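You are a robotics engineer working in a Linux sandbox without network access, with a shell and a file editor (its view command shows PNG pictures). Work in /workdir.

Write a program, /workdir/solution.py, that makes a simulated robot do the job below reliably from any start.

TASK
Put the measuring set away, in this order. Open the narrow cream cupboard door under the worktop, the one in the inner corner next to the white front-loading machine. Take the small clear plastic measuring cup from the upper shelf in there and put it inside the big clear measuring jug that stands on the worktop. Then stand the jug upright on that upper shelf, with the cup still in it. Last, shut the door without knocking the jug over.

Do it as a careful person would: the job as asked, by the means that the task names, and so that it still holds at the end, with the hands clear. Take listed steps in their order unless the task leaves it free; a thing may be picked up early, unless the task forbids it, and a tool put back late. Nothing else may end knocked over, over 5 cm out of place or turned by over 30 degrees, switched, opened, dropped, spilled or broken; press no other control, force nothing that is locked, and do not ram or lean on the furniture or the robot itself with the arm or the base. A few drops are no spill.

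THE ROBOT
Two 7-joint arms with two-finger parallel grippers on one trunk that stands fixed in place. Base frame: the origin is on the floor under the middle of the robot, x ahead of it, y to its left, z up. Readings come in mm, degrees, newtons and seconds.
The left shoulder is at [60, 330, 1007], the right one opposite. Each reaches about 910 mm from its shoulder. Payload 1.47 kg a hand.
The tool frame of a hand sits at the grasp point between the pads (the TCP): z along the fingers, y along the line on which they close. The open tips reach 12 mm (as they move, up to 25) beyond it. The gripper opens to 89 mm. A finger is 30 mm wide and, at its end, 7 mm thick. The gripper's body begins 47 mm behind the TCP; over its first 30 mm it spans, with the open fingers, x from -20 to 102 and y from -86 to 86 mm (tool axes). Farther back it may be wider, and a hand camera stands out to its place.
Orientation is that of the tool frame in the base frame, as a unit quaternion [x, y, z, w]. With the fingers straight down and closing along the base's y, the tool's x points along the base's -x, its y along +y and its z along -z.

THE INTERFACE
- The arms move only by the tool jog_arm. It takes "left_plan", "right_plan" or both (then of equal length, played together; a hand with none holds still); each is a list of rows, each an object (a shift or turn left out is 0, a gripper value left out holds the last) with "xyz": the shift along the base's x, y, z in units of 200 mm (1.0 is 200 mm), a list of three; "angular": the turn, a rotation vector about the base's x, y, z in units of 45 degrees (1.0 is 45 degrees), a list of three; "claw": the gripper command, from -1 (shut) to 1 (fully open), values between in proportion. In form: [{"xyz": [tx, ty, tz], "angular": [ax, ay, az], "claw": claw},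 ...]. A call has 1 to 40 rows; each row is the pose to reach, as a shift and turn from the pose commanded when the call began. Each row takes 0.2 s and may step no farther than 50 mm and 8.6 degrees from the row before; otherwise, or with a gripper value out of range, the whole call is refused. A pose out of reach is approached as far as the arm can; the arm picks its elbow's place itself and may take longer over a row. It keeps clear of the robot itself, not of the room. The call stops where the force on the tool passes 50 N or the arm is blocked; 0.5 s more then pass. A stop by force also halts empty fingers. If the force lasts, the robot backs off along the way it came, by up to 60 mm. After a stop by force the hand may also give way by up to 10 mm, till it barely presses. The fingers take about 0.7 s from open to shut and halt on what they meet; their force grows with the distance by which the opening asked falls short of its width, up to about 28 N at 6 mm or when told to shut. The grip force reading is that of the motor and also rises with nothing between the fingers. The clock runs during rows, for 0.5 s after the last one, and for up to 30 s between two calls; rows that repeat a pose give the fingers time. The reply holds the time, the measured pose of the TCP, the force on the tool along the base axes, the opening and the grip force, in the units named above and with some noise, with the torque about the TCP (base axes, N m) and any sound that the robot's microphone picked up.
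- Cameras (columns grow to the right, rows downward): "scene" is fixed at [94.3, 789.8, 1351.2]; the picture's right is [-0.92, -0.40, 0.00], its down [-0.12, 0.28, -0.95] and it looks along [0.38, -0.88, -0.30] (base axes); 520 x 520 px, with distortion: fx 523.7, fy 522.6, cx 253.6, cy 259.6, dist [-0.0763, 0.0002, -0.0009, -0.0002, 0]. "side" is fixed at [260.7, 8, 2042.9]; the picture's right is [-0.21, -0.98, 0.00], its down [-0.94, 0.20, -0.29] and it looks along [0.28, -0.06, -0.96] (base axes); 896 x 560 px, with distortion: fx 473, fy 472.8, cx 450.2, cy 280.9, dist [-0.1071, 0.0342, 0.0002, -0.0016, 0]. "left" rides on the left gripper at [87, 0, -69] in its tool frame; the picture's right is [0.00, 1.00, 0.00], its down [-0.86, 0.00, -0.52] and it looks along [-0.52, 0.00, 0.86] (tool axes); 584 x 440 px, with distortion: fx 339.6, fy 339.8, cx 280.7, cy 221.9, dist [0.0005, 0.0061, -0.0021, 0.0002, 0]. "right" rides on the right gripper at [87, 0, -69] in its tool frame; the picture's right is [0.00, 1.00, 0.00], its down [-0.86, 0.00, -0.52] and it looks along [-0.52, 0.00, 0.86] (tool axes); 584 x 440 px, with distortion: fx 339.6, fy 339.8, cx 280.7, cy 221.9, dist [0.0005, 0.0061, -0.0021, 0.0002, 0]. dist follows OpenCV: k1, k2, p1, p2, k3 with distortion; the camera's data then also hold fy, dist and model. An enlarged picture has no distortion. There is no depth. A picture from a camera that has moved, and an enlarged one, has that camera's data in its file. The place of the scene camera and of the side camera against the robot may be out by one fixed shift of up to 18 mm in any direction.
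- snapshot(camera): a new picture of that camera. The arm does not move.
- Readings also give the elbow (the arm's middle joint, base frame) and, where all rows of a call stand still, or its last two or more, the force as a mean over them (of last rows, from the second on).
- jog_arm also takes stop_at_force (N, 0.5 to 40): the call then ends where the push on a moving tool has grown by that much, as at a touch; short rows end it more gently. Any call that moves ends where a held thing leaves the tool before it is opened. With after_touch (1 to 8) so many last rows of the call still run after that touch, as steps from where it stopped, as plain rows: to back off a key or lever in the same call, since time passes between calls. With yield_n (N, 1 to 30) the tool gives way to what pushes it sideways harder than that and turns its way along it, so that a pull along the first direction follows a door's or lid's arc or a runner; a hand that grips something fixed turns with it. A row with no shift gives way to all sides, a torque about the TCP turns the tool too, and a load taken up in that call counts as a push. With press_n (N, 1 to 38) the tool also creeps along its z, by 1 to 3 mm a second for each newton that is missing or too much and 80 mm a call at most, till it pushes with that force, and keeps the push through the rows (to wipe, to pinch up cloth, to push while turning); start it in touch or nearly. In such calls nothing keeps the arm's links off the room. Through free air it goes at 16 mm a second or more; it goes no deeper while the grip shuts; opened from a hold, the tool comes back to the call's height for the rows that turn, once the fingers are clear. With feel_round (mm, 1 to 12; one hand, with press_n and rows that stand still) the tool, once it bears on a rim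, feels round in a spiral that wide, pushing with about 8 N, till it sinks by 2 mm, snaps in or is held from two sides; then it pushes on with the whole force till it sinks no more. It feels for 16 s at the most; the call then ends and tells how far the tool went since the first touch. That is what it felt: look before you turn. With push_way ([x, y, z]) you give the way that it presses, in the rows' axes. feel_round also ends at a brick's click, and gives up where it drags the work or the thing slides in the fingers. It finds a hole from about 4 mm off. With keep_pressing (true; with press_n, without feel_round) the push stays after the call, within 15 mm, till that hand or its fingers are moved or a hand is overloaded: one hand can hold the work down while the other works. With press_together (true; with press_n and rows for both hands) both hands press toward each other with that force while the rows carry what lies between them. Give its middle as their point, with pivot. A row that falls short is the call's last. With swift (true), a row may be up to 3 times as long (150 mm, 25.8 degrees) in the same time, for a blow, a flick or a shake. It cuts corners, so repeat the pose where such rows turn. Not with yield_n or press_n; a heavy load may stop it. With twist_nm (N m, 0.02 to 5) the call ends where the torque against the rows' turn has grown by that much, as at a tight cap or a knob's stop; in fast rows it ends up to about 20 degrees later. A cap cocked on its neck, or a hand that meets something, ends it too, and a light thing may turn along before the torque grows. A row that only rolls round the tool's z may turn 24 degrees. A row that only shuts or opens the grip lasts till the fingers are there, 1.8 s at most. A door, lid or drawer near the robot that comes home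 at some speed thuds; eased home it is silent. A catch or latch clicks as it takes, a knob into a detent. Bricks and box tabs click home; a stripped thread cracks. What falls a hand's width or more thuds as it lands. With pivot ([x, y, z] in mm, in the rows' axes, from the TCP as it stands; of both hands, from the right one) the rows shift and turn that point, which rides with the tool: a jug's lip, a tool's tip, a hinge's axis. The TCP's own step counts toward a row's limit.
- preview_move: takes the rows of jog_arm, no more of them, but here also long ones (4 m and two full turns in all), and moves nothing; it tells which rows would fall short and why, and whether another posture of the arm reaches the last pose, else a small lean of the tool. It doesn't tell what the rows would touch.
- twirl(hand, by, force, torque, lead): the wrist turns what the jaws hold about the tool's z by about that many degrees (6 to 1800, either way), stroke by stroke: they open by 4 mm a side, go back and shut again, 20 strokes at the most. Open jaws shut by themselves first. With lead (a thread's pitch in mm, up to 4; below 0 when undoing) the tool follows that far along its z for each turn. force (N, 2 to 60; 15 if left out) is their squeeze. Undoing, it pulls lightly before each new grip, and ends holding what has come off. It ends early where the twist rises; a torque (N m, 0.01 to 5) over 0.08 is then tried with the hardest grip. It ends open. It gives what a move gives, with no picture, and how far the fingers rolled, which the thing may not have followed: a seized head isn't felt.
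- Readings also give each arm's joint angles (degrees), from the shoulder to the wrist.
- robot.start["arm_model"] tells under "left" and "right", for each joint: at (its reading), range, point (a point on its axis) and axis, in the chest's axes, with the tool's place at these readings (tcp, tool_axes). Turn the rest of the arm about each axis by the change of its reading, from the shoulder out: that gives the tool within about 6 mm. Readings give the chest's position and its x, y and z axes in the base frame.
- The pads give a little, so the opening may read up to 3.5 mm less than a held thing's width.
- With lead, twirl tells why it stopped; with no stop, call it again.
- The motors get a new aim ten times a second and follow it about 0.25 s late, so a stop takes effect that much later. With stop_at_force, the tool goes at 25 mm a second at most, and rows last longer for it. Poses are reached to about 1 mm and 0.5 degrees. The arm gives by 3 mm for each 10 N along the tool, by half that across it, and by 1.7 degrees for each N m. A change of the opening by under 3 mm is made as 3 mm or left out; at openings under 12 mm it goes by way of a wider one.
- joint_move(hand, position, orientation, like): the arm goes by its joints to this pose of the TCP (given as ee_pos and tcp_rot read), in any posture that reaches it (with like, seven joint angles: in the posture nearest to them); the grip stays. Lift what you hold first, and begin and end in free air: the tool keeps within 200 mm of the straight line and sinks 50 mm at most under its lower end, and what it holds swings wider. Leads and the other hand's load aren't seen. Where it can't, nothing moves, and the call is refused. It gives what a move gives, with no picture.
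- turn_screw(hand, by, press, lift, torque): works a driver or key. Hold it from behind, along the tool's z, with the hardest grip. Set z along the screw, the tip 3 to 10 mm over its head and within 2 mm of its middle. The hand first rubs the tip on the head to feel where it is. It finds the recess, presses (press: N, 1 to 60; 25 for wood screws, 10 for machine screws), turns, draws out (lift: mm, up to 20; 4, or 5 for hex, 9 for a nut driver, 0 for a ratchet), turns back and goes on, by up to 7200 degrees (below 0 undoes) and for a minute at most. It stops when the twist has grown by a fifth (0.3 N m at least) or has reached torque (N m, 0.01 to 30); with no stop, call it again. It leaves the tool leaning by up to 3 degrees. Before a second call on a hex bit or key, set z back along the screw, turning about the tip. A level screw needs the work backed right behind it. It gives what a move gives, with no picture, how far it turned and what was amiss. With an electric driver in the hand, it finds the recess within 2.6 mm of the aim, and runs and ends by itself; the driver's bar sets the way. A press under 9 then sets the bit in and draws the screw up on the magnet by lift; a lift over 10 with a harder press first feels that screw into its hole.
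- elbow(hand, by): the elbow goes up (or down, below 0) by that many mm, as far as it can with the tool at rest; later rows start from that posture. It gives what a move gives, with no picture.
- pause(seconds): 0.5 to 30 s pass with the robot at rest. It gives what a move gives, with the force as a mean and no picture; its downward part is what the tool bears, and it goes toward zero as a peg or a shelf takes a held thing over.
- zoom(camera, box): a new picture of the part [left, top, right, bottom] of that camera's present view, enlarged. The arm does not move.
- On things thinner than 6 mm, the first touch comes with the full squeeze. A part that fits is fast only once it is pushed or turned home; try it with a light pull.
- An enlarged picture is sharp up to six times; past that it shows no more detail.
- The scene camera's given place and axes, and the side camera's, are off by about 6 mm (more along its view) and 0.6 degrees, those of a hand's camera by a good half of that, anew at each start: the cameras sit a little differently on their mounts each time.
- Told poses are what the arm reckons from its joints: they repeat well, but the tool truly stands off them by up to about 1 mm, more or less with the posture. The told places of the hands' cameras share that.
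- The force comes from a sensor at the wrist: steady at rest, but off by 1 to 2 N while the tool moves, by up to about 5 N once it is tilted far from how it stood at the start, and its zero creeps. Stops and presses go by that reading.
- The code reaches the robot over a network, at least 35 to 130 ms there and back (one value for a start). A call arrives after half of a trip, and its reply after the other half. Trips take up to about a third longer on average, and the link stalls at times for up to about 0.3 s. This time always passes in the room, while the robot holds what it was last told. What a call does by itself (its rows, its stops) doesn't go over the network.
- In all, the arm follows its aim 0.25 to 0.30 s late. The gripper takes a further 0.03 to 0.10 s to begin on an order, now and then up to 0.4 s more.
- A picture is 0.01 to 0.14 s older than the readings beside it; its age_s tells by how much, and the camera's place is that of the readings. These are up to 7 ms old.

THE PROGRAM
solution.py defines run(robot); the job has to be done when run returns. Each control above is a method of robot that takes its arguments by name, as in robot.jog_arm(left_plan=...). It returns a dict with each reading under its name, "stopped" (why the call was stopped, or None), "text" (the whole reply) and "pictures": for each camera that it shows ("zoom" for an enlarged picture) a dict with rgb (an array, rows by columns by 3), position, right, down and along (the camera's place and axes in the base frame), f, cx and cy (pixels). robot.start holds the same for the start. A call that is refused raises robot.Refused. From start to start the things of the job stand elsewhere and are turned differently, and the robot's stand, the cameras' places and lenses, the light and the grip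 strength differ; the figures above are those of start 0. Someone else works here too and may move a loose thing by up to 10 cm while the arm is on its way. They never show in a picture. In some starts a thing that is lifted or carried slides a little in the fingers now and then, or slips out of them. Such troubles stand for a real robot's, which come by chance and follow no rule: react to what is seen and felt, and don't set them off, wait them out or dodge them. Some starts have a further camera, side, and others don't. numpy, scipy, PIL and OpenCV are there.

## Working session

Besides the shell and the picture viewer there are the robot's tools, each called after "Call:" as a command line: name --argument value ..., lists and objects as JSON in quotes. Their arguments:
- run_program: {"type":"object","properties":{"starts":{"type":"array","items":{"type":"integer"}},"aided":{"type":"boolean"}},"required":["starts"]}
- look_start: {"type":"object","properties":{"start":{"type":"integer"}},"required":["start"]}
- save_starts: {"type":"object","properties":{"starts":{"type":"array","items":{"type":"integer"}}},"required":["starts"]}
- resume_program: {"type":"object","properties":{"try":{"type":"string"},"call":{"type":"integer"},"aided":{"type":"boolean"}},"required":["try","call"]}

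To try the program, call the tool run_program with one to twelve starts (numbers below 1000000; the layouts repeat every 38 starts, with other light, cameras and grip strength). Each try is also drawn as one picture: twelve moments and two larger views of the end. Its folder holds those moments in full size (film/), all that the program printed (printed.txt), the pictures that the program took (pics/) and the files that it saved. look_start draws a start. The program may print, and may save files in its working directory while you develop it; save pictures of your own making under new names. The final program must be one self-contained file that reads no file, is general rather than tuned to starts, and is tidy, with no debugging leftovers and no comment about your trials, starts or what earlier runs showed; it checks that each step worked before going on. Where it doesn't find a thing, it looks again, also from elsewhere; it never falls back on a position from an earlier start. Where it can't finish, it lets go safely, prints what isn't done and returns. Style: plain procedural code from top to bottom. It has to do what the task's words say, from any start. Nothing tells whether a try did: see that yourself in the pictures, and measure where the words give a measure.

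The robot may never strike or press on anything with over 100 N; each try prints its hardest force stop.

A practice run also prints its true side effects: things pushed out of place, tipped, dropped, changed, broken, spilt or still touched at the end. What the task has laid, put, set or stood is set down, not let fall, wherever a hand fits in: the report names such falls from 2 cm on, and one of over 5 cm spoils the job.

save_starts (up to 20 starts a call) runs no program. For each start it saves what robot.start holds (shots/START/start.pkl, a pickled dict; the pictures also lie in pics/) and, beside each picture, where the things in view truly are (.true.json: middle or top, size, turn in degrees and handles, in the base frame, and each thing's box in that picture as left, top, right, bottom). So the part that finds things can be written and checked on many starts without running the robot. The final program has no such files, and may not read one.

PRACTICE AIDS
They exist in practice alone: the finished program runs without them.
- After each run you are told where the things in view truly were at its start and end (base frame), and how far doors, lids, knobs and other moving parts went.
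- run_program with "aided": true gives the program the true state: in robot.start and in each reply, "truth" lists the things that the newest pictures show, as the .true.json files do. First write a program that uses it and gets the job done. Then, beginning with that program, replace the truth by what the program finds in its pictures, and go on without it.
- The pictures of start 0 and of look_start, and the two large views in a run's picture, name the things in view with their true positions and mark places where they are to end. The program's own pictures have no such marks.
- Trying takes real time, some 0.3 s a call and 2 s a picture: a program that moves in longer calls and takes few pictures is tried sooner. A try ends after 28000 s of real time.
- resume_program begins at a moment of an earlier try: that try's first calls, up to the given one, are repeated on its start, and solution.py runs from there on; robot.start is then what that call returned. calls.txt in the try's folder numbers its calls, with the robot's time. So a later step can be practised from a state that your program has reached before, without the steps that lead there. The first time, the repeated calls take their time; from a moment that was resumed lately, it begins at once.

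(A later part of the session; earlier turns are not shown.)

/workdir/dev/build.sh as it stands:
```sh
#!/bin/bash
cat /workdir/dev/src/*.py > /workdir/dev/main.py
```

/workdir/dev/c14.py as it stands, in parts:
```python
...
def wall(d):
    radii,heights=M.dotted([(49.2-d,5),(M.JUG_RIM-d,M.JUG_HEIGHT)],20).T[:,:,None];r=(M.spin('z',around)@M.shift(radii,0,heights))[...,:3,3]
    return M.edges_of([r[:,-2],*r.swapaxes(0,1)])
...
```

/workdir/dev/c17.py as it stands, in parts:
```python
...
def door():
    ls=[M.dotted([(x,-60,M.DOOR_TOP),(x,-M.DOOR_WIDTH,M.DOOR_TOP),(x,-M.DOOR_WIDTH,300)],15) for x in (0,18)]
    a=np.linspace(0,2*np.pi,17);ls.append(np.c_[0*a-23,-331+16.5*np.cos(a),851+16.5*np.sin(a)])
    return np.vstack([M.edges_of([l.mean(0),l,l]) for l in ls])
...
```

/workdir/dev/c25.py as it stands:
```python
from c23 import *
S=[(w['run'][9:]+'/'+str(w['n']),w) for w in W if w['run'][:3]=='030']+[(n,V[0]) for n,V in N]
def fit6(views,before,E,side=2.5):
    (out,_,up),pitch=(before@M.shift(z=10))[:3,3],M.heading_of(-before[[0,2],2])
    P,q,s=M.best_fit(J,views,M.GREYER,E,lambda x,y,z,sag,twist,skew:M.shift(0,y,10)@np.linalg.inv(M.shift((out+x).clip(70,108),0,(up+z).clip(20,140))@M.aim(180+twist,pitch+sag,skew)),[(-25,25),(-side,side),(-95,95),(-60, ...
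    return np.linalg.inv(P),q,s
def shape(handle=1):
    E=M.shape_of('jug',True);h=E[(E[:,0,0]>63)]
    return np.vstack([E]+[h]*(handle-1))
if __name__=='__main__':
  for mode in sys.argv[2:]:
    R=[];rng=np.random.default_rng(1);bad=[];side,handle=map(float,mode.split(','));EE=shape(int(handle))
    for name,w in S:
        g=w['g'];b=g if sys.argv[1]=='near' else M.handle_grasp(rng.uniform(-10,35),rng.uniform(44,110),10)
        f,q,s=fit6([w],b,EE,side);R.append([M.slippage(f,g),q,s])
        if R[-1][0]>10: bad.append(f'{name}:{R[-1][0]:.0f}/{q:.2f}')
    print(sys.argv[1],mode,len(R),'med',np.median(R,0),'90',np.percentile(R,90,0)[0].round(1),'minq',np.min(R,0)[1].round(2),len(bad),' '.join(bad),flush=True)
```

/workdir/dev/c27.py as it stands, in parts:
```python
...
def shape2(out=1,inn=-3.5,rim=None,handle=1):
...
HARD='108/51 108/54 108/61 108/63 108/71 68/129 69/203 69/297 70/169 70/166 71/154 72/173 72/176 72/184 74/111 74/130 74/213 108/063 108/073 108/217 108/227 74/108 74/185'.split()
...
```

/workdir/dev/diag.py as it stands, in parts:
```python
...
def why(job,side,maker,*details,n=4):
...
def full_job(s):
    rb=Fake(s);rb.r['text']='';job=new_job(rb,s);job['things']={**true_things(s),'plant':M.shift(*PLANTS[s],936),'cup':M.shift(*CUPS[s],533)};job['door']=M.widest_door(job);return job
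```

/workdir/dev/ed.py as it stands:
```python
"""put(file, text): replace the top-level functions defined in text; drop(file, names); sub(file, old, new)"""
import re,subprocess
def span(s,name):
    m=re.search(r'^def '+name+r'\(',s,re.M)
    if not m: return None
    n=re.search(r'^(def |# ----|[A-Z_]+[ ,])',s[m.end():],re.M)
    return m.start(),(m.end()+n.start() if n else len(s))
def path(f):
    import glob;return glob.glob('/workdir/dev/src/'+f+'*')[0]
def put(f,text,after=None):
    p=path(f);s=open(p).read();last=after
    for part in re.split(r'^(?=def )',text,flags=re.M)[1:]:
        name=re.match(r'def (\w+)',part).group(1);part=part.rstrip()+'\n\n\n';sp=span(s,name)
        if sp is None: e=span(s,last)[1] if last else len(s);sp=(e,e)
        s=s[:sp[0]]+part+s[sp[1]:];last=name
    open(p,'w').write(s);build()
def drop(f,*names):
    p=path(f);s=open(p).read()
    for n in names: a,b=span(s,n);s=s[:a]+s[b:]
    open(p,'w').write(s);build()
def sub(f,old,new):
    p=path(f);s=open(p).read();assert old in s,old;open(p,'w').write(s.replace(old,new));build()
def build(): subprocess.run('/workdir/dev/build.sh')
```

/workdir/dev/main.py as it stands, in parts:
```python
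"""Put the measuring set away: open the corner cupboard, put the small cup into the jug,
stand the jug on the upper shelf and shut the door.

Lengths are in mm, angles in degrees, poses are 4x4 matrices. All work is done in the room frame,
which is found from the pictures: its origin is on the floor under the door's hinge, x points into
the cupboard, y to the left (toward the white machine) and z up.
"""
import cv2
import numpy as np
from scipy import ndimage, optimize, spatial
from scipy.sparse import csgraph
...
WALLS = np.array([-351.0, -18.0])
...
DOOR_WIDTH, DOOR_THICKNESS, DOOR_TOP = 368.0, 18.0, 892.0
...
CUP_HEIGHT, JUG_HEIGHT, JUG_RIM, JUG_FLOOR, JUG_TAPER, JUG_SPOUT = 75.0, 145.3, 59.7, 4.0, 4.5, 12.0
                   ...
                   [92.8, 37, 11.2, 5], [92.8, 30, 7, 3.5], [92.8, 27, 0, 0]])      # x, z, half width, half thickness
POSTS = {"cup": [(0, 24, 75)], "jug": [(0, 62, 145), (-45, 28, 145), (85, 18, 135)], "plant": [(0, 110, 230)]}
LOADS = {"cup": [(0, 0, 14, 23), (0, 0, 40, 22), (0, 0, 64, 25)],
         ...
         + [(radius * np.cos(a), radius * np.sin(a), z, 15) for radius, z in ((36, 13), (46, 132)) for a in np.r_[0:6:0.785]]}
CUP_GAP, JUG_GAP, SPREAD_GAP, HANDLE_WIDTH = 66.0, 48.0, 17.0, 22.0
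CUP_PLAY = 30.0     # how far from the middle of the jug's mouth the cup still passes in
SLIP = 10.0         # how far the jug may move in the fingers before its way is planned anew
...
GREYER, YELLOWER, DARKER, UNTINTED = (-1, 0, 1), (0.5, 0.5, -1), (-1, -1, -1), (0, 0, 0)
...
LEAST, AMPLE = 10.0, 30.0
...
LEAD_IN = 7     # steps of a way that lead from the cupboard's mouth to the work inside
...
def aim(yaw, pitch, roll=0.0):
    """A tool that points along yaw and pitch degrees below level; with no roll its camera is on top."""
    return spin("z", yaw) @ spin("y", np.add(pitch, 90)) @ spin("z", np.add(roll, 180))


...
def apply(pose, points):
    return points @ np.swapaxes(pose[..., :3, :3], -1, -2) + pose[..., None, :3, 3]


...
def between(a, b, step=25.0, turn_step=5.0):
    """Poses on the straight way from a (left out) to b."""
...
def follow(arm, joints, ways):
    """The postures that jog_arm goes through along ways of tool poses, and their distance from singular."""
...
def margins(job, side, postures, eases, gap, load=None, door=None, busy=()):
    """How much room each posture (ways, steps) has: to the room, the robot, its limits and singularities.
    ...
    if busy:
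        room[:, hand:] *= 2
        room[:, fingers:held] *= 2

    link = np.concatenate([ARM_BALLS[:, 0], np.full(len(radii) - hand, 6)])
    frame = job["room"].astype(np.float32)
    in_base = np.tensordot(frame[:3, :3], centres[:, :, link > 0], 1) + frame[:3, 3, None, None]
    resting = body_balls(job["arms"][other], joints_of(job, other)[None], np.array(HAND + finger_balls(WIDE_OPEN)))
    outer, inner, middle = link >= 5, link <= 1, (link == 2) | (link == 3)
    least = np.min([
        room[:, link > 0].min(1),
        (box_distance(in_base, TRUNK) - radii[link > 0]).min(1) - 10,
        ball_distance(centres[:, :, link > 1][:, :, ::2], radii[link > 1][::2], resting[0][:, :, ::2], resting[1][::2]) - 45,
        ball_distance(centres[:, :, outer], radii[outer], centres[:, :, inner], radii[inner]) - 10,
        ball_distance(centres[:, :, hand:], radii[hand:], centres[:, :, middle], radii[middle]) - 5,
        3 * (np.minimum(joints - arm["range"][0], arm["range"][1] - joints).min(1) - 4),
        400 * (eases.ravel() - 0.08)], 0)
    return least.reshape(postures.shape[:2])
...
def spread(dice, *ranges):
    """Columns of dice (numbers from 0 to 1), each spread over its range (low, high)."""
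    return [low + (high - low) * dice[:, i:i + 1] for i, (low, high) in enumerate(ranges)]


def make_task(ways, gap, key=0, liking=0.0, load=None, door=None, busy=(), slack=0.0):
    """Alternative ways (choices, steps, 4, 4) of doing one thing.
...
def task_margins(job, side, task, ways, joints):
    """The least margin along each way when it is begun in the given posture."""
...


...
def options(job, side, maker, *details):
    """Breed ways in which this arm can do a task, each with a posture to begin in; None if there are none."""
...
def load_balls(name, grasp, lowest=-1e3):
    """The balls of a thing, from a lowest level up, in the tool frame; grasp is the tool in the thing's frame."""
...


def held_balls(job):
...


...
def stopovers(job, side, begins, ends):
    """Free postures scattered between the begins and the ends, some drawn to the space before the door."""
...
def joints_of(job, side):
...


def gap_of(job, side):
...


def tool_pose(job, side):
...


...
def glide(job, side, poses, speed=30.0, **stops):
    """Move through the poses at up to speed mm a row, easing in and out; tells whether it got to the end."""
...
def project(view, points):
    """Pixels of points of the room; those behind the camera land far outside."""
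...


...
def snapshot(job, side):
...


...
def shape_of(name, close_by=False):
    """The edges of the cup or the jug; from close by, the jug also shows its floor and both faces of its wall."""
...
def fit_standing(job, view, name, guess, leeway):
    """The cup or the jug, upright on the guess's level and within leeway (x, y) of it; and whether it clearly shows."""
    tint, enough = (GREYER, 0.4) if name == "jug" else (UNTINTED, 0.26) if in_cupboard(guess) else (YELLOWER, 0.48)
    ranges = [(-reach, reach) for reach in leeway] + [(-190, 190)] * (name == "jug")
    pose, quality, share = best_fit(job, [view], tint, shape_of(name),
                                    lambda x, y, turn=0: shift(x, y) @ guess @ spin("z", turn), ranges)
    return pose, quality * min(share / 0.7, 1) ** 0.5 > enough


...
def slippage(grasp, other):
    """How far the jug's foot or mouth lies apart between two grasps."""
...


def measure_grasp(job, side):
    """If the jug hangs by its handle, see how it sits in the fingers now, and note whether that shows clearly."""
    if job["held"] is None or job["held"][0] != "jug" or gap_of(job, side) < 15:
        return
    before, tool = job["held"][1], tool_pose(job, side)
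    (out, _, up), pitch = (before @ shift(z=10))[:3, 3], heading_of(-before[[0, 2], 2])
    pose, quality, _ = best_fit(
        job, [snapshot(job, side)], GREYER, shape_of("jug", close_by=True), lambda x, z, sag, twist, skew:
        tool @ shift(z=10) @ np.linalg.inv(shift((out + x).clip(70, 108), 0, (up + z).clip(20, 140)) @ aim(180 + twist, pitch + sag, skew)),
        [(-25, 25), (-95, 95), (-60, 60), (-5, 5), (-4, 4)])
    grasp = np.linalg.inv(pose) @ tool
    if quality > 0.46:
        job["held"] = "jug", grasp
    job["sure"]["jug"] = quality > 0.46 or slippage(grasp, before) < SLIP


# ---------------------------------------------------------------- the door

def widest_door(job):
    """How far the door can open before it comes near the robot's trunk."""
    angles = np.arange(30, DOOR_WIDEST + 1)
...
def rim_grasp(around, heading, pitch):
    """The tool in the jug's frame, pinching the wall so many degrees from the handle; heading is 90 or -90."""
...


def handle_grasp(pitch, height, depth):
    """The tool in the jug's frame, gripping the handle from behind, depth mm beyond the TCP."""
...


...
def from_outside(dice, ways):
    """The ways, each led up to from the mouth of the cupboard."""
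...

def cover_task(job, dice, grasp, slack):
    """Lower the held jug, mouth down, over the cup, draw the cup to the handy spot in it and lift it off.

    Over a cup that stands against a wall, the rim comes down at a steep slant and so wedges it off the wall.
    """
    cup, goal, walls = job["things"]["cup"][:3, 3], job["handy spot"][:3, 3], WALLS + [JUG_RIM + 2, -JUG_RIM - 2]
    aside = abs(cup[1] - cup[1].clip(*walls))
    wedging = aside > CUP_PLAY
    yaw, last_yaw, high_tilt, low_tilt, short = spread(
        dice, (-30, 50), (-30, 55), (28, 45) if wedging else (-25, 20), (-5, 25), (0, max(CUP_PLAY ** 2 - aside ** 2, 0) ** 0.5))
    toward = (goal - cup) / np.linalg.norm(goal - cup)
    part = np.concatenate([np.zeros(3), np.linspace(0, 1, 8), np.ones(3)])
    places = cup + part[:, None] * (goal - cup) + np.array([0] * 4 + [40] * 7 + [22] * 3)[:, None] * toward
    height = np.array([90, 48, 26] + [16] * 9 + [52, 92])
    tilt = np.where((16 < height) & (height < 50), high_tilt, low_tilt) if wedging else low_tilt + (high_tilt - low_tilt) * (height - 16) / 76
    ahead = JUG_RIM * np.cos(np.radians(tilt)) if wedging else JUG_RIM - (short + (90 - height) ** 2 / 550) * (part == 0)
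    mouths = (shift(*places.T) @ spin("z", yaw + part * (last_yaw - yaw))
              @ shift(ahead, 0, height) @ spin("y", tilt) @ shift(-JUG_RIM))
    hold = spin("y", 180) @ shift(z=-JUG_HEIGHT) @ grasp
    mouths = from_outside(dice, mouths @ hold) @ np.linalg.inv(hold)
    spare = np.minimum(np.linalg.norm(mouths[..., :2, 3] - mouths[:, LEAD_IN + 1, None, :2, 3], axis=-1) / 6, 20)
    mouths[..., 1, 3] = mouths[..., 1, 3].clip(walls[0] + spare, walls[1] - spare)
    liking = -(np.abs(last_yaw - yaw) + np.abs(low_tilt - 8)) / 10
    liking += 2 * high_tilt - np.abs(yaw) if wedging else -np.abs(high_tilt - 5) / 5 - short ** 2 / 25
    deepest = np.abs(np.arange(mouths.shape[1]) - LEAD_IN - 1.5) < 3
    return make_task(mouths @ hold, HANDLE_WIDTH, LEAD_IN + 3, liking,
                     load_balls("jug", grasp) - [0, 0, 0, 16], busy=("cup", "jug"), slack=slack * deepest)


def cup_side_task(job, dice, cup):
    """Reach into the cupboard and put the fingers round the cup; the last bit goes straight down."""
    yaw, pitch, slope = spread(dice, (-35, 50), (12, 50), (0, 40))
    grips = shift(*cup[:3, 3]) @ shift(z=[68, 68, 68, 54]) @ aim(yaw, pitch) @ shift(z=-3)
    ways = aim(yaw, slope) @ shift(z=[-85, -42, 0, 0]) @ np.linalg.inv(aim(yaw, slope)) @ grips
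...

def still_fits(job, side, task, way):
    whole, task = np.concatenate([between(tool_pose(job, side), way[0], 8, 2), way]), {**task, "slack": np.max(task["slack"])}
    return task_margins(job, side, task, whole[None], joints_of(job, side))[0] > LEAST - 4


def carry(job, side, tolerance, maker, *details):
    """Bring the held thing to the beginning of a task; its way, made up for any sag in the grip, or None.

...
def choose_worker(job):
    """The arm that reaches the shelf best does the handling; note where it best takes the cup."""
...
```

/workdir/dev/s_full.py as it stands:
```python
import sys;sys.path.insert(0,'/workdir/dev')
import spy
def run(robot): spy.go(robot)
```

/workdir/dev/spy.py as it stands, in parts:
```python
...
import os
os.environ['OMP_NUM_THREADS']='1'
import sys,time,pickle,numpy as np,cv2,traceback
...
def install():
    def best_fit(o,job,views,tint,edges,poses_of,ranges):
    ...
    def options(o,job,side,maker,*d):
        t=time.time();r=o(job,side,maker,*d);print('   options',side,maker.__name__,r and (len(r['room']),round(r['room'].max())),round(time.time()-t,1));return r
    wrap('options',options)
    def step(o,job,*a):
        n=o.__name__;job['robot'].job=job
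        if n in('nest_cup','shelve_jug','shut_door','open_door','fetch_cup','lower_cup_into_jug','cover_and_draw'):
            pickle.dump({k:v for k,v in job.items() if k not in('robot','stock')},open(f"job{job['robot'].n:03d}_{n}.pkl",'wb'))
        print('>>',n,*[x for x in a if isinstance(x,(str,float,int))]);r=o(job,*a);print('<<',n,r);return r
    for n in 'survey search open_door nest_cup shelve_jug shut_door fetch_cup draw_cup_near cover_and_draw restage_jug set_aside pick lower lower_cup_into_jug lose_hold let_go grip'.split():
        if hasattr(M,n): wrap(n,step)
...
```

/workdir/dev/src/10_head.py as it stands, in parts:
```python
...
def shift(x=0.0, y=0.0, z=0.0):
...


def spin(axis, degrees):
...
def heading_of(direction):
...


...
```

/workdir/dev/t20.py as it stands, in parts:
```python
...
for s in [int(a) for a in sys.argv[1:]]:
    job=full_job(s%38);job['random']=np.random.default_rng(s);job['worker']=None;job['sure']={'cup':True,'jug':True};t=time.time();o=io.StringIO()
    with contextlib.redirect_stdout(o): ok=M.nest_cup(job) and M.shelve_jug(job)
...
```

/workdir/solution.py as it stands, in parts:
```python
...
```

```bash
cd /workdir/dev; cp s_full.py ../solution.py; cat > c28.py <<'E'
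from c27 import *
PICK=[(n,V) for n,V in N if n in HARD or int(n[-3:])>800]
for arg in sys.argv[1:]:
    mode,rim=arg.split(',');k=int(mode[-1]);EE=shape2(1,-3.5,float(rim));o=[]
    for name,V in PICK:
        g=V[0]['g'];f,q,s=fit6(V[:k] if mode.startswith('sum') else [{**V[0],'all':[v['rgb'] for v in V[:k]],'mode':mode}],g,EE);o.append(f'{M.slippage(f,g):3.0f}/{q:.2f}')
    print(arg,' '.join(o),flush=True)
print([n for n,V in PICK])
E
(timeout 575 python3 c28.py sum1,0 sum3,0 med3,0 min3,0 sat3,0 coh3,0 sum4,0 med4,0 > o1.txt & timeout 575 python3 c28.py sum1,-2 sum3,-2 med3,-2 min3,-2 sat3,-2 coh3,-2 sum4,-2 med4,-2 > o2.txt; wait); cat o1.txt o2.txt
```

```text
sum1,0   8/0.31  27/0.55  17/0.43   9/0.54  11/0.52  19/0.31  84/0.51  70/0.56  41/0.33
sum3,0   8/0.31   9/0.44   4/0.38   2/0.49   4/0.43  15/0.32   7/0.45   1/0.51  41/0.26
med3,0   8/0.40  11/0.50   3/0.50   9/0.56   3/0.55  21/0.43   7/0.51   2/0.54  64/0.38
min3,0   4/0.35  20/0.49   5/0.44   9/0.49   3/0.53  21/0.40   7/0.50   1/0.52   7/0.28
sat3,0   8/0.34   9/0.41   6/0.38   9/0.50   3/0.41  12/0.33   6/0.42   1/0.48  63/0.26
coh3,0   9/0.41   9/0.53   4/0.44   9/0.54   3/0.53  22/0.42  82/0.51   1/0.56  40/0.30
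sum4,0   8/0.30   9/0.42   5/0.38  13/0.49   3/0.47  16/0.30   7/0.45   1/0.50  21/0.28
med4,0   8/0.42  20/0.57   6/0.48   9/0.59   4/0.52   8/0.43   7/0.55   2/0.57  64/0.37
['108/063', '108/073', '108/217', '108/227', '74/108', '74/185', '108/890', '108/909', '108/932']
sum1,-2   6/0.27  27/0.53   6/0.38  12/0.55   5/0.47  19/0.29  86/0.53  72/0.58  57/0.37
sum3,-2   8/0.27   9/0.43   5/0.36  11/0.50   4/0.42   9/0.32   8/0.36   2/0.40  45/0.26
med3,-2   8/0.34  17/0.53   5/0.52   9/0.54   3/0.54  22/0.42   6/0.43  66/0.63  57/0.35
min3,-2   4/0.32  19/0.48   5/0.43   3/0.53   2/0.51  23/0.38   8/0.42   1/0.42  36/0.23
sat3,-2   9/0.29   8/0.39   5/0.32  12/0.49   3/0.41   9/0.31   8/0.34   1/0.39  11/0.20
coh3,-2   9/0.35  10/0.52   4/0.41   9/0.57   3/0.52  35/0.36   7/0.42  66/0.60  41/0.33
sum4,-2   8/0.26  19/0.43   5/0.37  13/0.50   3/0.46   9/0.31   7/0.34   2/0.39  66/0.30
med4,-2   6/0.38  19/0.54   3/0.44   9/0.60   4/0.52   8/0.43   6/0.46   2/0.46  64/0.37
['108/063', '108/073', '108/217', '108/227', '74/108', '74/185', '108/890', '108/909', '108/932']
```

```bash
cd /workdir/dev; cat > e1.py <<'E'
from ed import *
put('48','''
def fit_grasp(job, views, before):
    """The grasp on the handle that lays the jug best on views in the tool frame, and how well it does."""
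    (out, _, up), pitch = (before @ shift(z=10))[:3, 3], heading_of(-before[[0, 2], 2])
    pose, quality, _ = best_fit(
        job, views, GREYER, shape_of("jug", close_by=True), lambda x, y, z, sag, twist, skew: np.linalg.inv(
            shift((out + x).clip(70, 108), y, (up + z).clip(20, 140)) @ aim(180 + twist, pitch + sag, skew) @ shift(z=-10)),
        [(-25, 25), (-2.5, 2.5), (-95, 95), (-60, 60), (-5, 5), (-4, 4)])
    return np.linalg.inv(pose), quality


def view_from_tool(job, side):
    view = snapshot(job, side)
    return {**view, "pose": np.linalg.inv(tool_pose(job, side)) @ view["pose"]}
''',after='slippage')
put('48','''
def measure_grasp(job, side):
    """If the jug hangs by its handle, see how it sits in the fingers now, and note whether that shows clearly.

    Where it seems to have slid, the hand nods for two more views, in which only the background moves.
    """
    if job["held"] is None or job["held"][1][0, 3] < JUG_RIM or gap_of(job, side) < 1.5:
        return
    before, here, views = job["held"][1], tool_pose(job, side), [view_from_tool(job, side)]
    grasp, quality = fit_grasp(job, views, before)
    if slippage(grasp, before) > SLIP:
        for aside, down in ((2, 1), (-1, 2)):
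            glide(job, side, here @ spin("x", aside) @ spin("y", down))
            views.append(view_from_tool(job, side))
        glide(job, side, here)
        grasp, quality = fit_grasp(job, views, before)
    if quality > 0.44:
        job["held"] = "jug", grasp
    job["sure"]["jug"] = quality > 0.44 or slippage(grasp, before) < SLIP
''')
E
python3 e1.py; sed -i "s/ lose_hold let_go grip'/ lose_hold grip'/" spy.py; cat cups.py | head -20; cat diag.py; python3 - <<'E'
import sys;sys.path.insert(0,'/workdir/dev')
from diag import *
np.set_printoptions(precision=0,suppress=True)
for s in range(38):
    j=full_job(s);print(s,j['things']['cup'][:2,3],j['arms']['right']['points'][0,:2],round(M.heading_of(j['base'][:,0])),end=' | ' if s%3<2 else '\n')
E
```

```text
CUPS={0: (211, -133), 1: (211, -175), 2: (296, -218), 3: (255, -108), 4: (148, -123), 5: (296, -106), 6: (315, -308), 7: (293, -89), 8: (293, -308), 9: (349, -306), 10: (379, -219), 11: (119, -50), 12: (328, -281), 13: (293, -120), 14: (340, -244), 15: (209, -319), 16: (337, -127), 17: (222, -315), 18: (351, -224), 19: (388, -310), 20: (200, -194), 21: (97, -105), 22: (194, -205), 23: (308, -306), 24: (110, -163), 25: (265, -124), 26: (163, -87), 27: (331, -130), 28: (242, -124), 29: (100, -252), 30: (244, -260), 31: (291, -166), 32: (281, -328), 33: (152, -153), 34: (139, -171), 35: (291, -100), 36: (210, -84), 37: (166, -278)}
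PLANTS={0: (194, -436), 1: (420, -425), 2: (300, -490), 3: (300, -600), 4: (300, -470), 5: (295, -510), 6: (420, -425), 7: (290, -355), 8: (215, -430), 9: (300, -635), 10: (295, -255), 11: (230, -445), 12: (305, -575), 13: (285, -485), 14: (305, -570), 15: (290, -315), 16: (280, -470), 17: (440, -440), 18: (315, -575), 19: (300, -495), 20: (300, -275), 21: (300, -540), 22: (285, -325), 23: (300, -485), 24: (285, -510), 25: (285, -305), 26: (290, -300), 27: (305, -490), 28: (295, -540), 29: (290, -495), 30: (290, -585), 31: (300, -605), 32: (485, -435), 33: (295, -485), 34: (460, -435), 35: (295, -470), 36: (295, -500), 37: (295, -510)}
from sim import *
import inspect,re
src=inspect.getsource(M.margins).replace('def margins','def parts').replace('least = np.min([','least = np.array([').replace('0.08)], 0)','0.08)])').replace('return least.reshape(postures.shape[:2])','return least.reshape((7,)+postures.shape[:2]),room.reshape(postures.shape[:2]+(-1,))')
exec(src,M.__dict__)
NAMES='room trunk other self1 self2 limit ease'.split()
def why(job,side,maker,*details,n=4):
    L=M.LEAST;M.LEAST=-500
    task=M.options_alone(job,side,maker,*details);M.LEAST=L
    if not task: print('none');return
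    other=M.SIDES[side=='left'];P,l=M.parking_postures(job,job['random'].random((200,7)),other)
    job={**job,'reading':{**job['reading'],other+'_joint angles':P[np.argmax(l)]}}
    o=np.argsort(-task['room'])[:n]
    post,e=M.follow(job['arms'][side],task['begins'][o],task['ways'][o])
    p,room=M.parts(job,side,post,e,task['gap'],task['load'],task['door'],task['busy'])
    for i,k in enumerate(o):
        X=task['ways'][k,task['key']]
        print(side,round(task['room'][k]),' '.join(f'{NAMES[j]}={p[j,i].min():.0f}@{p[j,i].argmin()}' for j in range(7)),'ball',room[i].min(0).argmin(),'p',np.round(X[:3,3]).tolist(),'z',np.round(X[:3,2],2).tolist(),np.round(post[i,task['key']]).astype(int).tolist())
from cups import *
def full_job(s):
    rb=Fake(s);rb.r['text']='';job=new_job(rb,s);job['things']={**true_things(s),'plant':M.shift(*PLANTS[s],936),'cup':M.shift(*CUPS[s],533)};job['door']=M.widest_door(job);return job
0 [ 211. -133.] [-229. -717.] 45 | 1 [ 211. -175.] [-279. -667.] 45 | 2 [ 296. -218.] [-429. -817.] 45
3 [ 255. -108.] [-279. -667.] 45 | 4 [ 148. -123.] [-229. -717.] 45 | 5 [ 296. -106.] [-229. -717.] 45
6 [ 315. -308.] [-329. -716.] 45 | 7 [293. -89.] [-279. -667.] 45 | 8 [ 293. -308.] [-229. -717.] 45
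9 [ 349. -306.] [-229. -916.] 45 | 10 [ 379. -219.] [-229. -717.] 45 | 11 [119. -50.] [-279. -667.] 45
12 [ 328. -281.] [-229. -816.] 45 | 13 [ 293. -120.] [-545. -855.] 0 | 14 [ 340. -244.] [-279. -667.] 45
15 [ 209. -319.] [-229. -717.] 45 | 16 [ 337. -127.] [-229. -717.] 45 | 17 [ 222. -315.] [-229. -717.] 45
18 [ 351. -224.] [-229. -717.] 45 | 19 [ 388. -310.] [-279. -816.] 45 | 20 [ 200. -194.] [-279. -667.] 45
21 [  97. -105.] [-279. -817.] 45 | 22 [ 194. -205.] [-379. -666.] 45 | 23 [ 308. -306.] [-329. -716.] 45
24 [ 110. -163.] [-279. -767.] 45 | 25 [ 265. -124.] [-279. -667.] 45 | 26 [163. -87.] [-445. -855.] 0
27 [ 331. -130.] [-229. -717.] 45 | 28 [ 242. -124.] [-229. -816.] 45 | 29 [ 100. -252.] [-229. -767.] 45
30 [ 244. -260.] [-279. -766.] 45 | 31 [ 291. -166.] [-279. -767.] 45 | 32 [ 281. -328.] [-229. -717.] 45
33 [ 152. -153.] [-229. -816.] 45 | 34 [ 139. -171.] [-279. -667.] 45 | 35 [ 291. -100.] [-279. -667.] 45
36 [210. -84.] [-279. -766.] 45 | 37 [ 166. -278.] [-229. -717.] 45 | 
```

```bash
cd /workdir/dev; cat > h6.py <<'E'
import os,sys
os.environ['OMP_NUM_THREADS']='1'
from diag import *
R=float(sys.argv[1])
src=inspect.getsource(M.cover_task).replace('short = spread(','short, roll = spread(').replace('** 0.5))','** 0.5), (-%f, %f))'%(R,R)).replace('@ spin("y", tilt) @','@ spin("y", tilt) @ spin("x", roll) @').replace('liking = -(np.abs(last_yaw - yaw)','liking = -(np.abs(last_yaw - yaw)+3*np.abs(roll)')
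exec(src,M.__dict__);M.DICE=10
for s in map(int,sys.argv[2:]):
    job=full_job(s);job['random']=np.random.default_rng(s);job['sure']={};M.choose_worker(job);h=job['worker'];print(s,h,job['handy spot'][:2,3])
    for hold in [(-6,55,10),(-15,44,16)]:
        g=M.handle_grasp(*hold);t=M.options(job,h,M.cover_task,g,30) and M.options(job,h,M.cover_task,g,20)
        t=M.options(job,h,M.cover_task,g,10) or None
        if t:
            k=np.argmax(t['room']);X=t['ways'][k,10];print(' ',hold,'room',t['room'].max().round(),'roll',np.degrees(np.arcsin(X[2,1])).round())
        why(job,h,M.cover_task,g,0,n=1)
E
(timeout 575 python3 h6.py 0 9 19 > o1.txt & timeout 575 python3 h6.py 20 9 19 > o2.txt; wait); cat o1.txt o2.txt
```

```text
9 right [  90. -240.]
right -25 room=-25@8 trunk=148@17 other=298@20 self1=345@0 self2=153@20 limit=39@10 ease=-2@10 ball 30 p [214.0, -297.0, 645.0] z [0.99, 0.08, -0.13] [25, 101, -4, 31, -98, 65, -47]
right -8 room=-8@10 trunk=142@10 other=272@20 self1=350@20 self2=159@20 limit=37@10 ease=-8@10 ball 29 p [198.0, -293.0, 643.0] z [0.98, 0.04, -0.19] [29, 102, -12, 29, -83, 63, -51]
19 right [ 160. -240.]
right -6 room=-6@10 trunk=44@0 other=196@0 self1=257@0 self2=172@20 limit=8@10 ease=-5@10 ball 30 p [270.0, -274.0, 665.0] z [0.95, -0.15, -0.26] [-150, -109, 107, 33, -6, 47, -70]
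  (-15, 44, 16) room 13.0 roll -0.0
right 3 room=3@10 trunk=65@0 other=170@0 self1=327@0 self2=177@0 limit=15@7 ease=3@10 ball 30 p [256.0, -270.0, 662.0] z [0.94, -0.16, -0.3] [33, 108, -73, 37, -1, 46, -72]
9 right [  90. -240.]
right -23 room=-23@10 trunk=130@17 other=296@20 self1=340@0 self2=147@20 limit=31@10 ease=-12@10 ball 29 p [212.0, -291.0, 644.0] z [0.99, 0.09, -0.13] [24, 104, 1, 27, -103, 65, -54]
right -9 room=-9@10 trunk=116@17 other=241@20 self1=348@0 self2=164@17 limit=35@10 ease=-1@10 ball 29 p [197.0, -291.0, 642.0] z [0.98, 0.05, -0.19] [35, 102, -34, 32, -60, 55, -54]
19 right [ 160. -240.]
right -6 room=-6@10 trunk=16@0 other=192@0 self1=253@0 self2=172@20 limit=5@7 ease=-6@10 ball 30 p [270.0, -276.0, 665.0] z [0.95, -0.16, -0.26] [-150, -110, 104, 33, -2, 47, -69]
  (-15, 44, 16) room 15.0 roll 11.0
right 5 room=5@10 trunk=84@0 other=218@0 self1=343@0 self2=172@20 limit=6@10 ease=6@10 ball 68 p [252.0, -280.0, 661.0] z [0.93, -0.21, -0.3] [-145, -110, 103, 38, 6, 48, -62]
```

```bash
cd /workdir/dev; cat > lint.py <<'E'
import ast,re,sys,builtins
s=open('main.py').read();t=ast.parse(s)
loads=[n.id for n in ast.walk(t) if isinstance(n,ast.Name) and isinstance(n.ctx,ast.Load)]
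top=set()
for n in t.body:
    if isinstance(n,ast.FunctionDef): top.add(n.name)
    elif isinstance(n,ast.Assign): top|={x.id for x in ast.walk(n.targets[0]) if isinstance(x,ast.Name)}
    elif isinstance(n,(ast.Import,ast.ImportFrom)): top|={(a.asname or a.name) for a in n.names}
print('unused',[x for x in top if x not in loads and x!='run'])
for f in t.body:
    if isinstance(f,ast.FunctionDef):
        st={n.id for n in ast.walk(f) if isinstance(n,ast.Name) and isinstance(n.ctx,ast.Store)}|{n.arg for n in ast.walk(f) if isinstance(n,ast.arg)}
        ld={n.id for n in ast.walk(f) if isinstance(n,ast.Name) and isinstance(n.ctx,ast.Load)}
        u=st-ld-{'_'};m=ld-st-top-set(dir(builtins));sh=st&top
        if u or m or sh: print(f.name,'unused',u,'missing',m,'shadow',sh)
for i,l in enumerate(s.split('\n'),1):
    if len(l)>120: print(i,len(l),l.strip())
print(len(s.split('\n')),'lines',len(re.findall(r'\n{4,}',s)),'big gaps')
E
python3 lint.py
```

```text
unused ['optimize', 'ndimage']
look_task unused {'job'} missing set() shadow set()
fit_standing unused set() missing set() shadow {'reach'}
cup_side_task unused {'job'} missing set() shadow set()
shelf_task unused {'job'} missing set() shadow set()
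worked unused set() missing {'refusal'} shadow set()
47 126 + [(radius * np.cos(a), radius * np.sin(a), z, 15) for radius, z in ((36, 13), (46, 132)) for a in np.r_[0:6:0.785]]}
74 127 FINGER_OUTLINE = [(15, 7.5, -3), (15, 7.5, 10.5), (15, 2, 10.5), (13, 0, 10.5), (-13, 0, 10.5), (-14.5, 0, 8), (-14.5, 0, -27)]
245 122 """The postures gone through as the elbow swings toward the wanted ones; it can't pass its highest or lowest place."""
346 125 ball_distance(centres[:, :, link > 1][:, :, ::2], radii[link > 1][::2], resting[0][:, :, ::2], resting[1][::2]) - 45,
553 122 ends = random.permutation(np.vstack([random.choice(part, 150) for part in (goals, nodes[np.isfinite(left)])]))
647 121 room = margins(job, side, *follow(job["arms"][side], joints_of(job, side), ways), gap_of(job, side), held_balls(job))
778 126 cv2.fillConvexPoly(view["unhidden"], cv2.convexHull(project(view, apply(tool, np.array(corners))).astype(int)), 0)
1060 124 shift((out + x).clip(70, 108), y, (up + z).clip(20, 140)) @ aim(180 + twist, pitch + sag, skew) @ shift(z=-10)),
1095 121 edge = apply(job["room"] @ spin("z", -angles), np.array([[0, -DOOR_WIDTH, 710], [DOOR_THICKNESS, -DOOR_WIDTH, 710]]))
1225 122 lead = shift(x - out, y + aside * out, z + rise * out) @ spin("z", turn * out / 250) @ shift(-x, -y, -z) @ ways[:, :1]
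1246 129 dice, (-30, 50), (-30, 55), (28, 45) if wedging else (-25, 20), (-5, 25), (0, max(CUP_PLAY ** 2 - aside ** 2, 0) ** 0.5))
1251 142 tilt = np.where((16 < height) & (height < 50), high_tilt, low_tilt) if wedging else low_tilt + (high_tilt - low_tilt) * (height - 16) / 76
1252 121 ahead = JUG_RIM * np.cos(np.radians(tilt)) if wedging else JUG_RIM - (short + (90 - height) ** 2 / 550) * (part == 0)
1334 126 whole, task = np.concatenate([between(tool_pose(job, side), way[0], 8, 2), way]), {**task, "slack": np.max(task["slack"])}
1468 122 grasps = rim_grasp(*(part.ravel() for part in np.meshgrid(np.r_[-110:-49:10, 50:111:10], (-90, 90), np.r_[40:91:10])))
1499 124 choices = [(grasp, options(job, job["worker"], maker, grasp, *details)) for grasp in handle_grasp(*np.transpose(holds))]
1625 125 steps = [(survey, "find the cupboard and the jug"), (open_door, "open the door"), (nest_cup, "put the cup into the jug"),
1632 lines 0 big gaps
```

```bash
cd /workdir/dev; cat > e1.py <<'E'
from ed import *
sub('10','from scipy import ndimage, optimize, spatial','from scipy import spatial')
sub('10','''         + [(radius * np.cos(a), radius * np.sin(a), z, 15) for radius, z in ((36, 13), (46, 132)) for a in np.r_[0:6:0.785]]}''',
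'''         + [(radius * np.cos(angle), radius * np.sin(angle), z, 15)
            for radius, z in ((36, 13), (46, 132)) for angle in np.radians(range(0, 360, 45))]}''')
sub('10','''POSTS = {''','''# What stands for them in planning: upright posts (x, radius, height), and balls (x, y, z, radius) when carried.
POSTS = {''')
sub('10','''CUP_GAP, JUG_GAP, SPREAD_GAP, HANDLE_WIDTH = 66.0, 48.0, 17.0, 22.0''','''CUP_GAP, JUG_GAP, SPREAD_GAP, HANDLE_WIDTH = 66.0, 48.0, 17.0, 22.0     # openings of the fingers''')
sub('10','''(13, 0, 10.5), (-13, 0, 10.5), (-14.5, 0, 8), (-14.5, 0, -27)]''','''(13, 0, 10.5),
                  (-13, 0, 10.5), (-14.5, 0, 8), (-14.5, 0, -27)]          # as the camera sees it; y outside the pad''')
sub('10','''"""The postures gone through as the elbow swings toward the wanted ones; it can't pass its highest or lowest place."""''','''"""The postures passed as the elbow swings toward the wanted ones, at most to its highest or lowest place."""''')
sub('20','''    outer, inner, middle = link >= 5, link <= 1, (link == 2) | (link == 3)
''','''    outer, inner, middle, some = link >= 5, link <= 1, (link == 2) | (link == 3), np.flatnonzero(link > 1)[::2]
''')
sub('20','centres[:, :, link > 1][:, :, ::2], radii[link > 1][::2]','centres[:, :, some], radii[some]')
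sub('20','''            ends = random.permutation(np.vstack([random.choice(part, 150) for part in (goals, nodes[np.isfinite(left)])]))
            fresh = stopovers(job, side, random.choice(nodes[np.isfinite(spent)], len(ends)), ends)
''','''            ends = np.vstack([random.choice(part, 150) for part in (goals, nodes[np.isfinite(left)])])
            fresh = stopovers(job, side, random.choice(nodes[np.isfinite(spent)], len(ends)), random.permutation(ends))
''')
sub('30','''    room = margins(job, side, *follow(job["arms"][side], joints_of(job, side), ways), gap_of(job, side), held_balls(job))
''','''    postures, eases = follow(job["arms"][side], joints_of(job, side), ways)
    room = margins(job, side, postures, eases, gap_of(job, side), held_balls(job))
''')
sub('40','''            cv2.fillConvexPoly(view["unhidden"], cv2.convexHull(project(view, apply(tool, np.array(corners))).astype(int)), 0)
''','''            pixels = project(view, apply(tool, np.array(corners))).astype(np.int32)
            cv2.fillConvexPoly(view["unhidden"], cv2.convexHull(pixels), 0)
''')
put('48','''
def fit_grasp(job, views, before):
    """The grasp on the handle that lays the jug best on views in the tool frame, and how well it does."""
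    pads = shift(z=10)
    (out, _, up), pitch = (before @ pads)[:3, 3], heading_of(-before[[0, 2], 2])
    pose, quality, _ = best_fit(
        job, views, GREYER, shape_of("jug", close_by=True), lambda x, y, z, sag, twist, skew: pads @ np.linalg.inv(
            shift((out + x).clip(70, 108), y, (up + z).clip(20, 140)) @ aim(180 + twist, pitch + sag, skew)),
        [(-25, 25), (-2.5, 2.5), (-95, 95), (-60, 60), (-5, 5), (-4, 4)])
    return np.linalg.inv(pose), quality
''')
sub('48','[(-reach, reach) for reach in leeway]','[(-most, most) for most in leeway]')
sub('50','''    edge = apply(job["room"] @ spin("z", -angles), np.array([[0, -DOOR_WIDTH, 710], [DOOR_THICKNESS, -DOOR_WIDTH, 710]]))
''','''    edge = apply(job["room"] @ spin("z", -angles), np.array([(x, -DOOR_WIDTH, 710) for x in (0, DOOR_THICKNESS)]))
''')
sub('60','''    lead = shift(x - out, y + aside * out, z + rise * out) @ spin("z", turn * out / 250) @ shift(-x, -y, -z) @ ways[:, :1]
    return np.concatenate([lead, ways], 1)
''','''    lead = shift(x - out, y + aside * out, z + rise * out) @ spin("z", turn * out / 250) @ shift(-x, -y, -z)
    return np.concatenate([lead @ ways[:, :1], ways], 1)
''')
put('60','''
def cover_task(job, dice, grasp, slack):
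    """Lower the held jug, mouth down, over the cup, draw the cup to the handy spot in it and lift it off.

    Over a cup that stands against a wall, the rim comes down at a steep slant and so wedges it off the wall.
    """
    cup, goal, walls = job["things"]["cup"][:3, 3], job["handy spot"][:3, 3], WALLS + [JUG_RIM + 2, -JUG_RIM - 2]
    aside, toward = abs(cup[1] - cup[1].clip(*walls)), (goal - cup) / np.linalg.norm(goal - cup)
    wedging, play = aside > CUP_PLAY, max(CUP_PLAY ** 2 - aside ** 2, 0) ** 0.5
    yaw, last_yaw, high_tilt, low_tilt, short = spread(
        dice, (-30, 50), (-30, 55), (28, 45) if wedging else (-25, 20), (-5, 25), (0, play))
    part = np.concatenate([np.zeros(3), np.linspace(0, 1, 8), np.ones(3)])
    places = cup + part[:, None] * (goal - cup) + np.array([0] * 4 + [40] * 7 + [22] * 3)[:, None] * toward
    height = np.array([90, 48, 26] + [16] * 9 + [52, 92])
    liking = -(np.abs(last_yaw - yaw) + np.abs(low_tilt - 8)) / 10
    if wedging:
        tilt = np.where((16 < height) & (height < 50), high_tilt, low_tilt)
        ahead = JUG_RIM * np.cos(np.radians(tilt))
        liking += 2 * high_tilt - np.abs(yaw)
    else:
        tilt = low_tilt + (high_tilt - low_tilt) * (height - 16) / 76
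        ahead = JUG_RIM - (short + (90 - height) ** 2 / 550) * (part == 0)
        liking -= np.abs(high_tilt - 5) / 5 + short ** 2 / 25
    mouths = (shift(*places.T) @ spin("z", yaw + part * (last_yaw - yaw))
              @ shift(ahead, 0, height) @ spin("y", tilt) @ shift(-JUG_RIM))
    hold = spin("y", 180) @ shift(z=-JUG_HEIGHT) @ grasp
    mouths = from_outside(dice, mouths @ hold) @ np.linalg.inv(hold)
    spare = np.minimum(np.linalg.norm(mouths[..., :2, 3] - mouths[:, LEAD_IN + 1, None, :2, 3], axis=-1) / 6, 20)
    mouths[..., 1, 3] = mouths[..., 1, 3].clip(walls[0] + spare, walls[1] - spare)
    deepest = np.abs(np.arange(mouths.shape[1]) - LEAD_IN - 1.5) < 3
    return make_task(mouths @ hold, HANDLE_WIDTH, LEAD_IN + 3, liking,
                     load_balls("jug", grasp) - [0, 0, 0, 16], busy=("cup", "jug"), slack=slack * deepest)
''')
put('70','''
def still_fits(job, side, task, way):
    """Whether a corrected way of the task has room enough from the present posture."""
    whole = np.concatenate([between(tool_pose(job, side), way[0], 8, 2), way])
    task = {**task, "slack": np.max(task["slack"])}
    return task_margins(job, side, task, whole[None], joints_of(job, side))[0] > LEAST - 4
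''')
sub('70','''    grasps = rim_grasp(*(part.ravel() for part in np.meshgrid(np.r_[-110:-49:10, 50:111:10], (-90, 90), np.r_[40:91:10])))
''','''    grasps = rim_grasp(*np.meshgrid(np.r_[-110:-49:10, 50:111:10], (-90, 90), np.r_[40:91:10])).reshape(-1, 4, 4)
''')
sub('70','''    choices = [(grasp, options(job, job["worker"], maker, grasp, *details)) for grasp in handle_grasp(*np.transpose(holds))]
''','''    grasps = handle_grasp(*np.transpose(holds))
    choices = [(grasp, options(job, job["worker"], maker, grasp, *details)) for grasp in grasps]
''')
sub('80','''    steps = [(survey, "find the cupboard and the jug"), (open_door, "open the door"), (nest_cup, "put the cup into the jug"),
             (shelve_jug, "stand the jug on the shelf"), (shut_door, "shut the door")]
''','''    steps = [(survey, "find the cupboard and the jug"),
             (open_door, "open the door"),
             (nest_cup, "put the cup into the jug"),
             (shelve_jug, "stand the jug on the shelf"),
             (shut_door, "shut the door")]
''')
sub('10','''stand the jug on the upper shelf and shut the door.

''','''stand the jug on the upper shelf and shut the door.

A cup that stands deeper than the fingers reach is first drawn forward under the upturned jug.
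The cup is then taken out by its sides, stood on the worktop, and lowered into the jug on spread
fingers, since the hand doesn't fit into the jug around it.

''')
E
python3 e1.py; python3 lint.py; cp main.py ../solution.py; rm -rf src_035; cp -r src src_035; timeout 400 python3 t20.py 4 32
```

```text
unused []
look_task unused {'job'} missing set() shadow set()
cup_side_task unused {'job'} missing set() shadow set()
shelf_task unused {'job'} missing set() shadow set()
worked unused set() missing {'refusal'} shadow set()
1652 lines 0 big gapsTraceback (most recent call last):
  File "/workdir/dev/t20.py", line 27, in <module>
    with contextlib.redirect_stdout(o): ok=M.nest_cup(job) and M.shelve_jug(job)
                                           ~~~~~~~~~~^^^^^
  File "/workdir/dev/main.py", line 1591, in nest_cup
    if not (let_go(job) and know(job, "jug") and know(job, "cup")):
            ~~~~~~^^^^^
  File "/workdir/dev/main.py", line 1464, in let_go
    side = job["holder"]
           ~~~^^^^^^^^^^
KeyError: 'holder'
```

```bash
cd /workdir/dev; sed -i "s/job\['worker'\]=None;/job['worker']=job['holder']=None;/" t20.py; (timeout 400 python3 t20.py 4 36 & timeout 400 python3 t20.py 32; wait); cmp main.py ../solution.py
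```

```text
4 True 154 43 |Rcup |Rcup  shelf [30, 30, 30]|Rjug 
32 True 278 87  cover [21, 21]|Rjug |Rcup |Rcup  shelf [30, 30, 30]|Rjug 
36 True 299 79  cover [40, 40, 53]|Rjug  cover [38, 40, 46]|Rjug |Rcup |Rcup  shelf [30, 30, 30]|Rjug 
```

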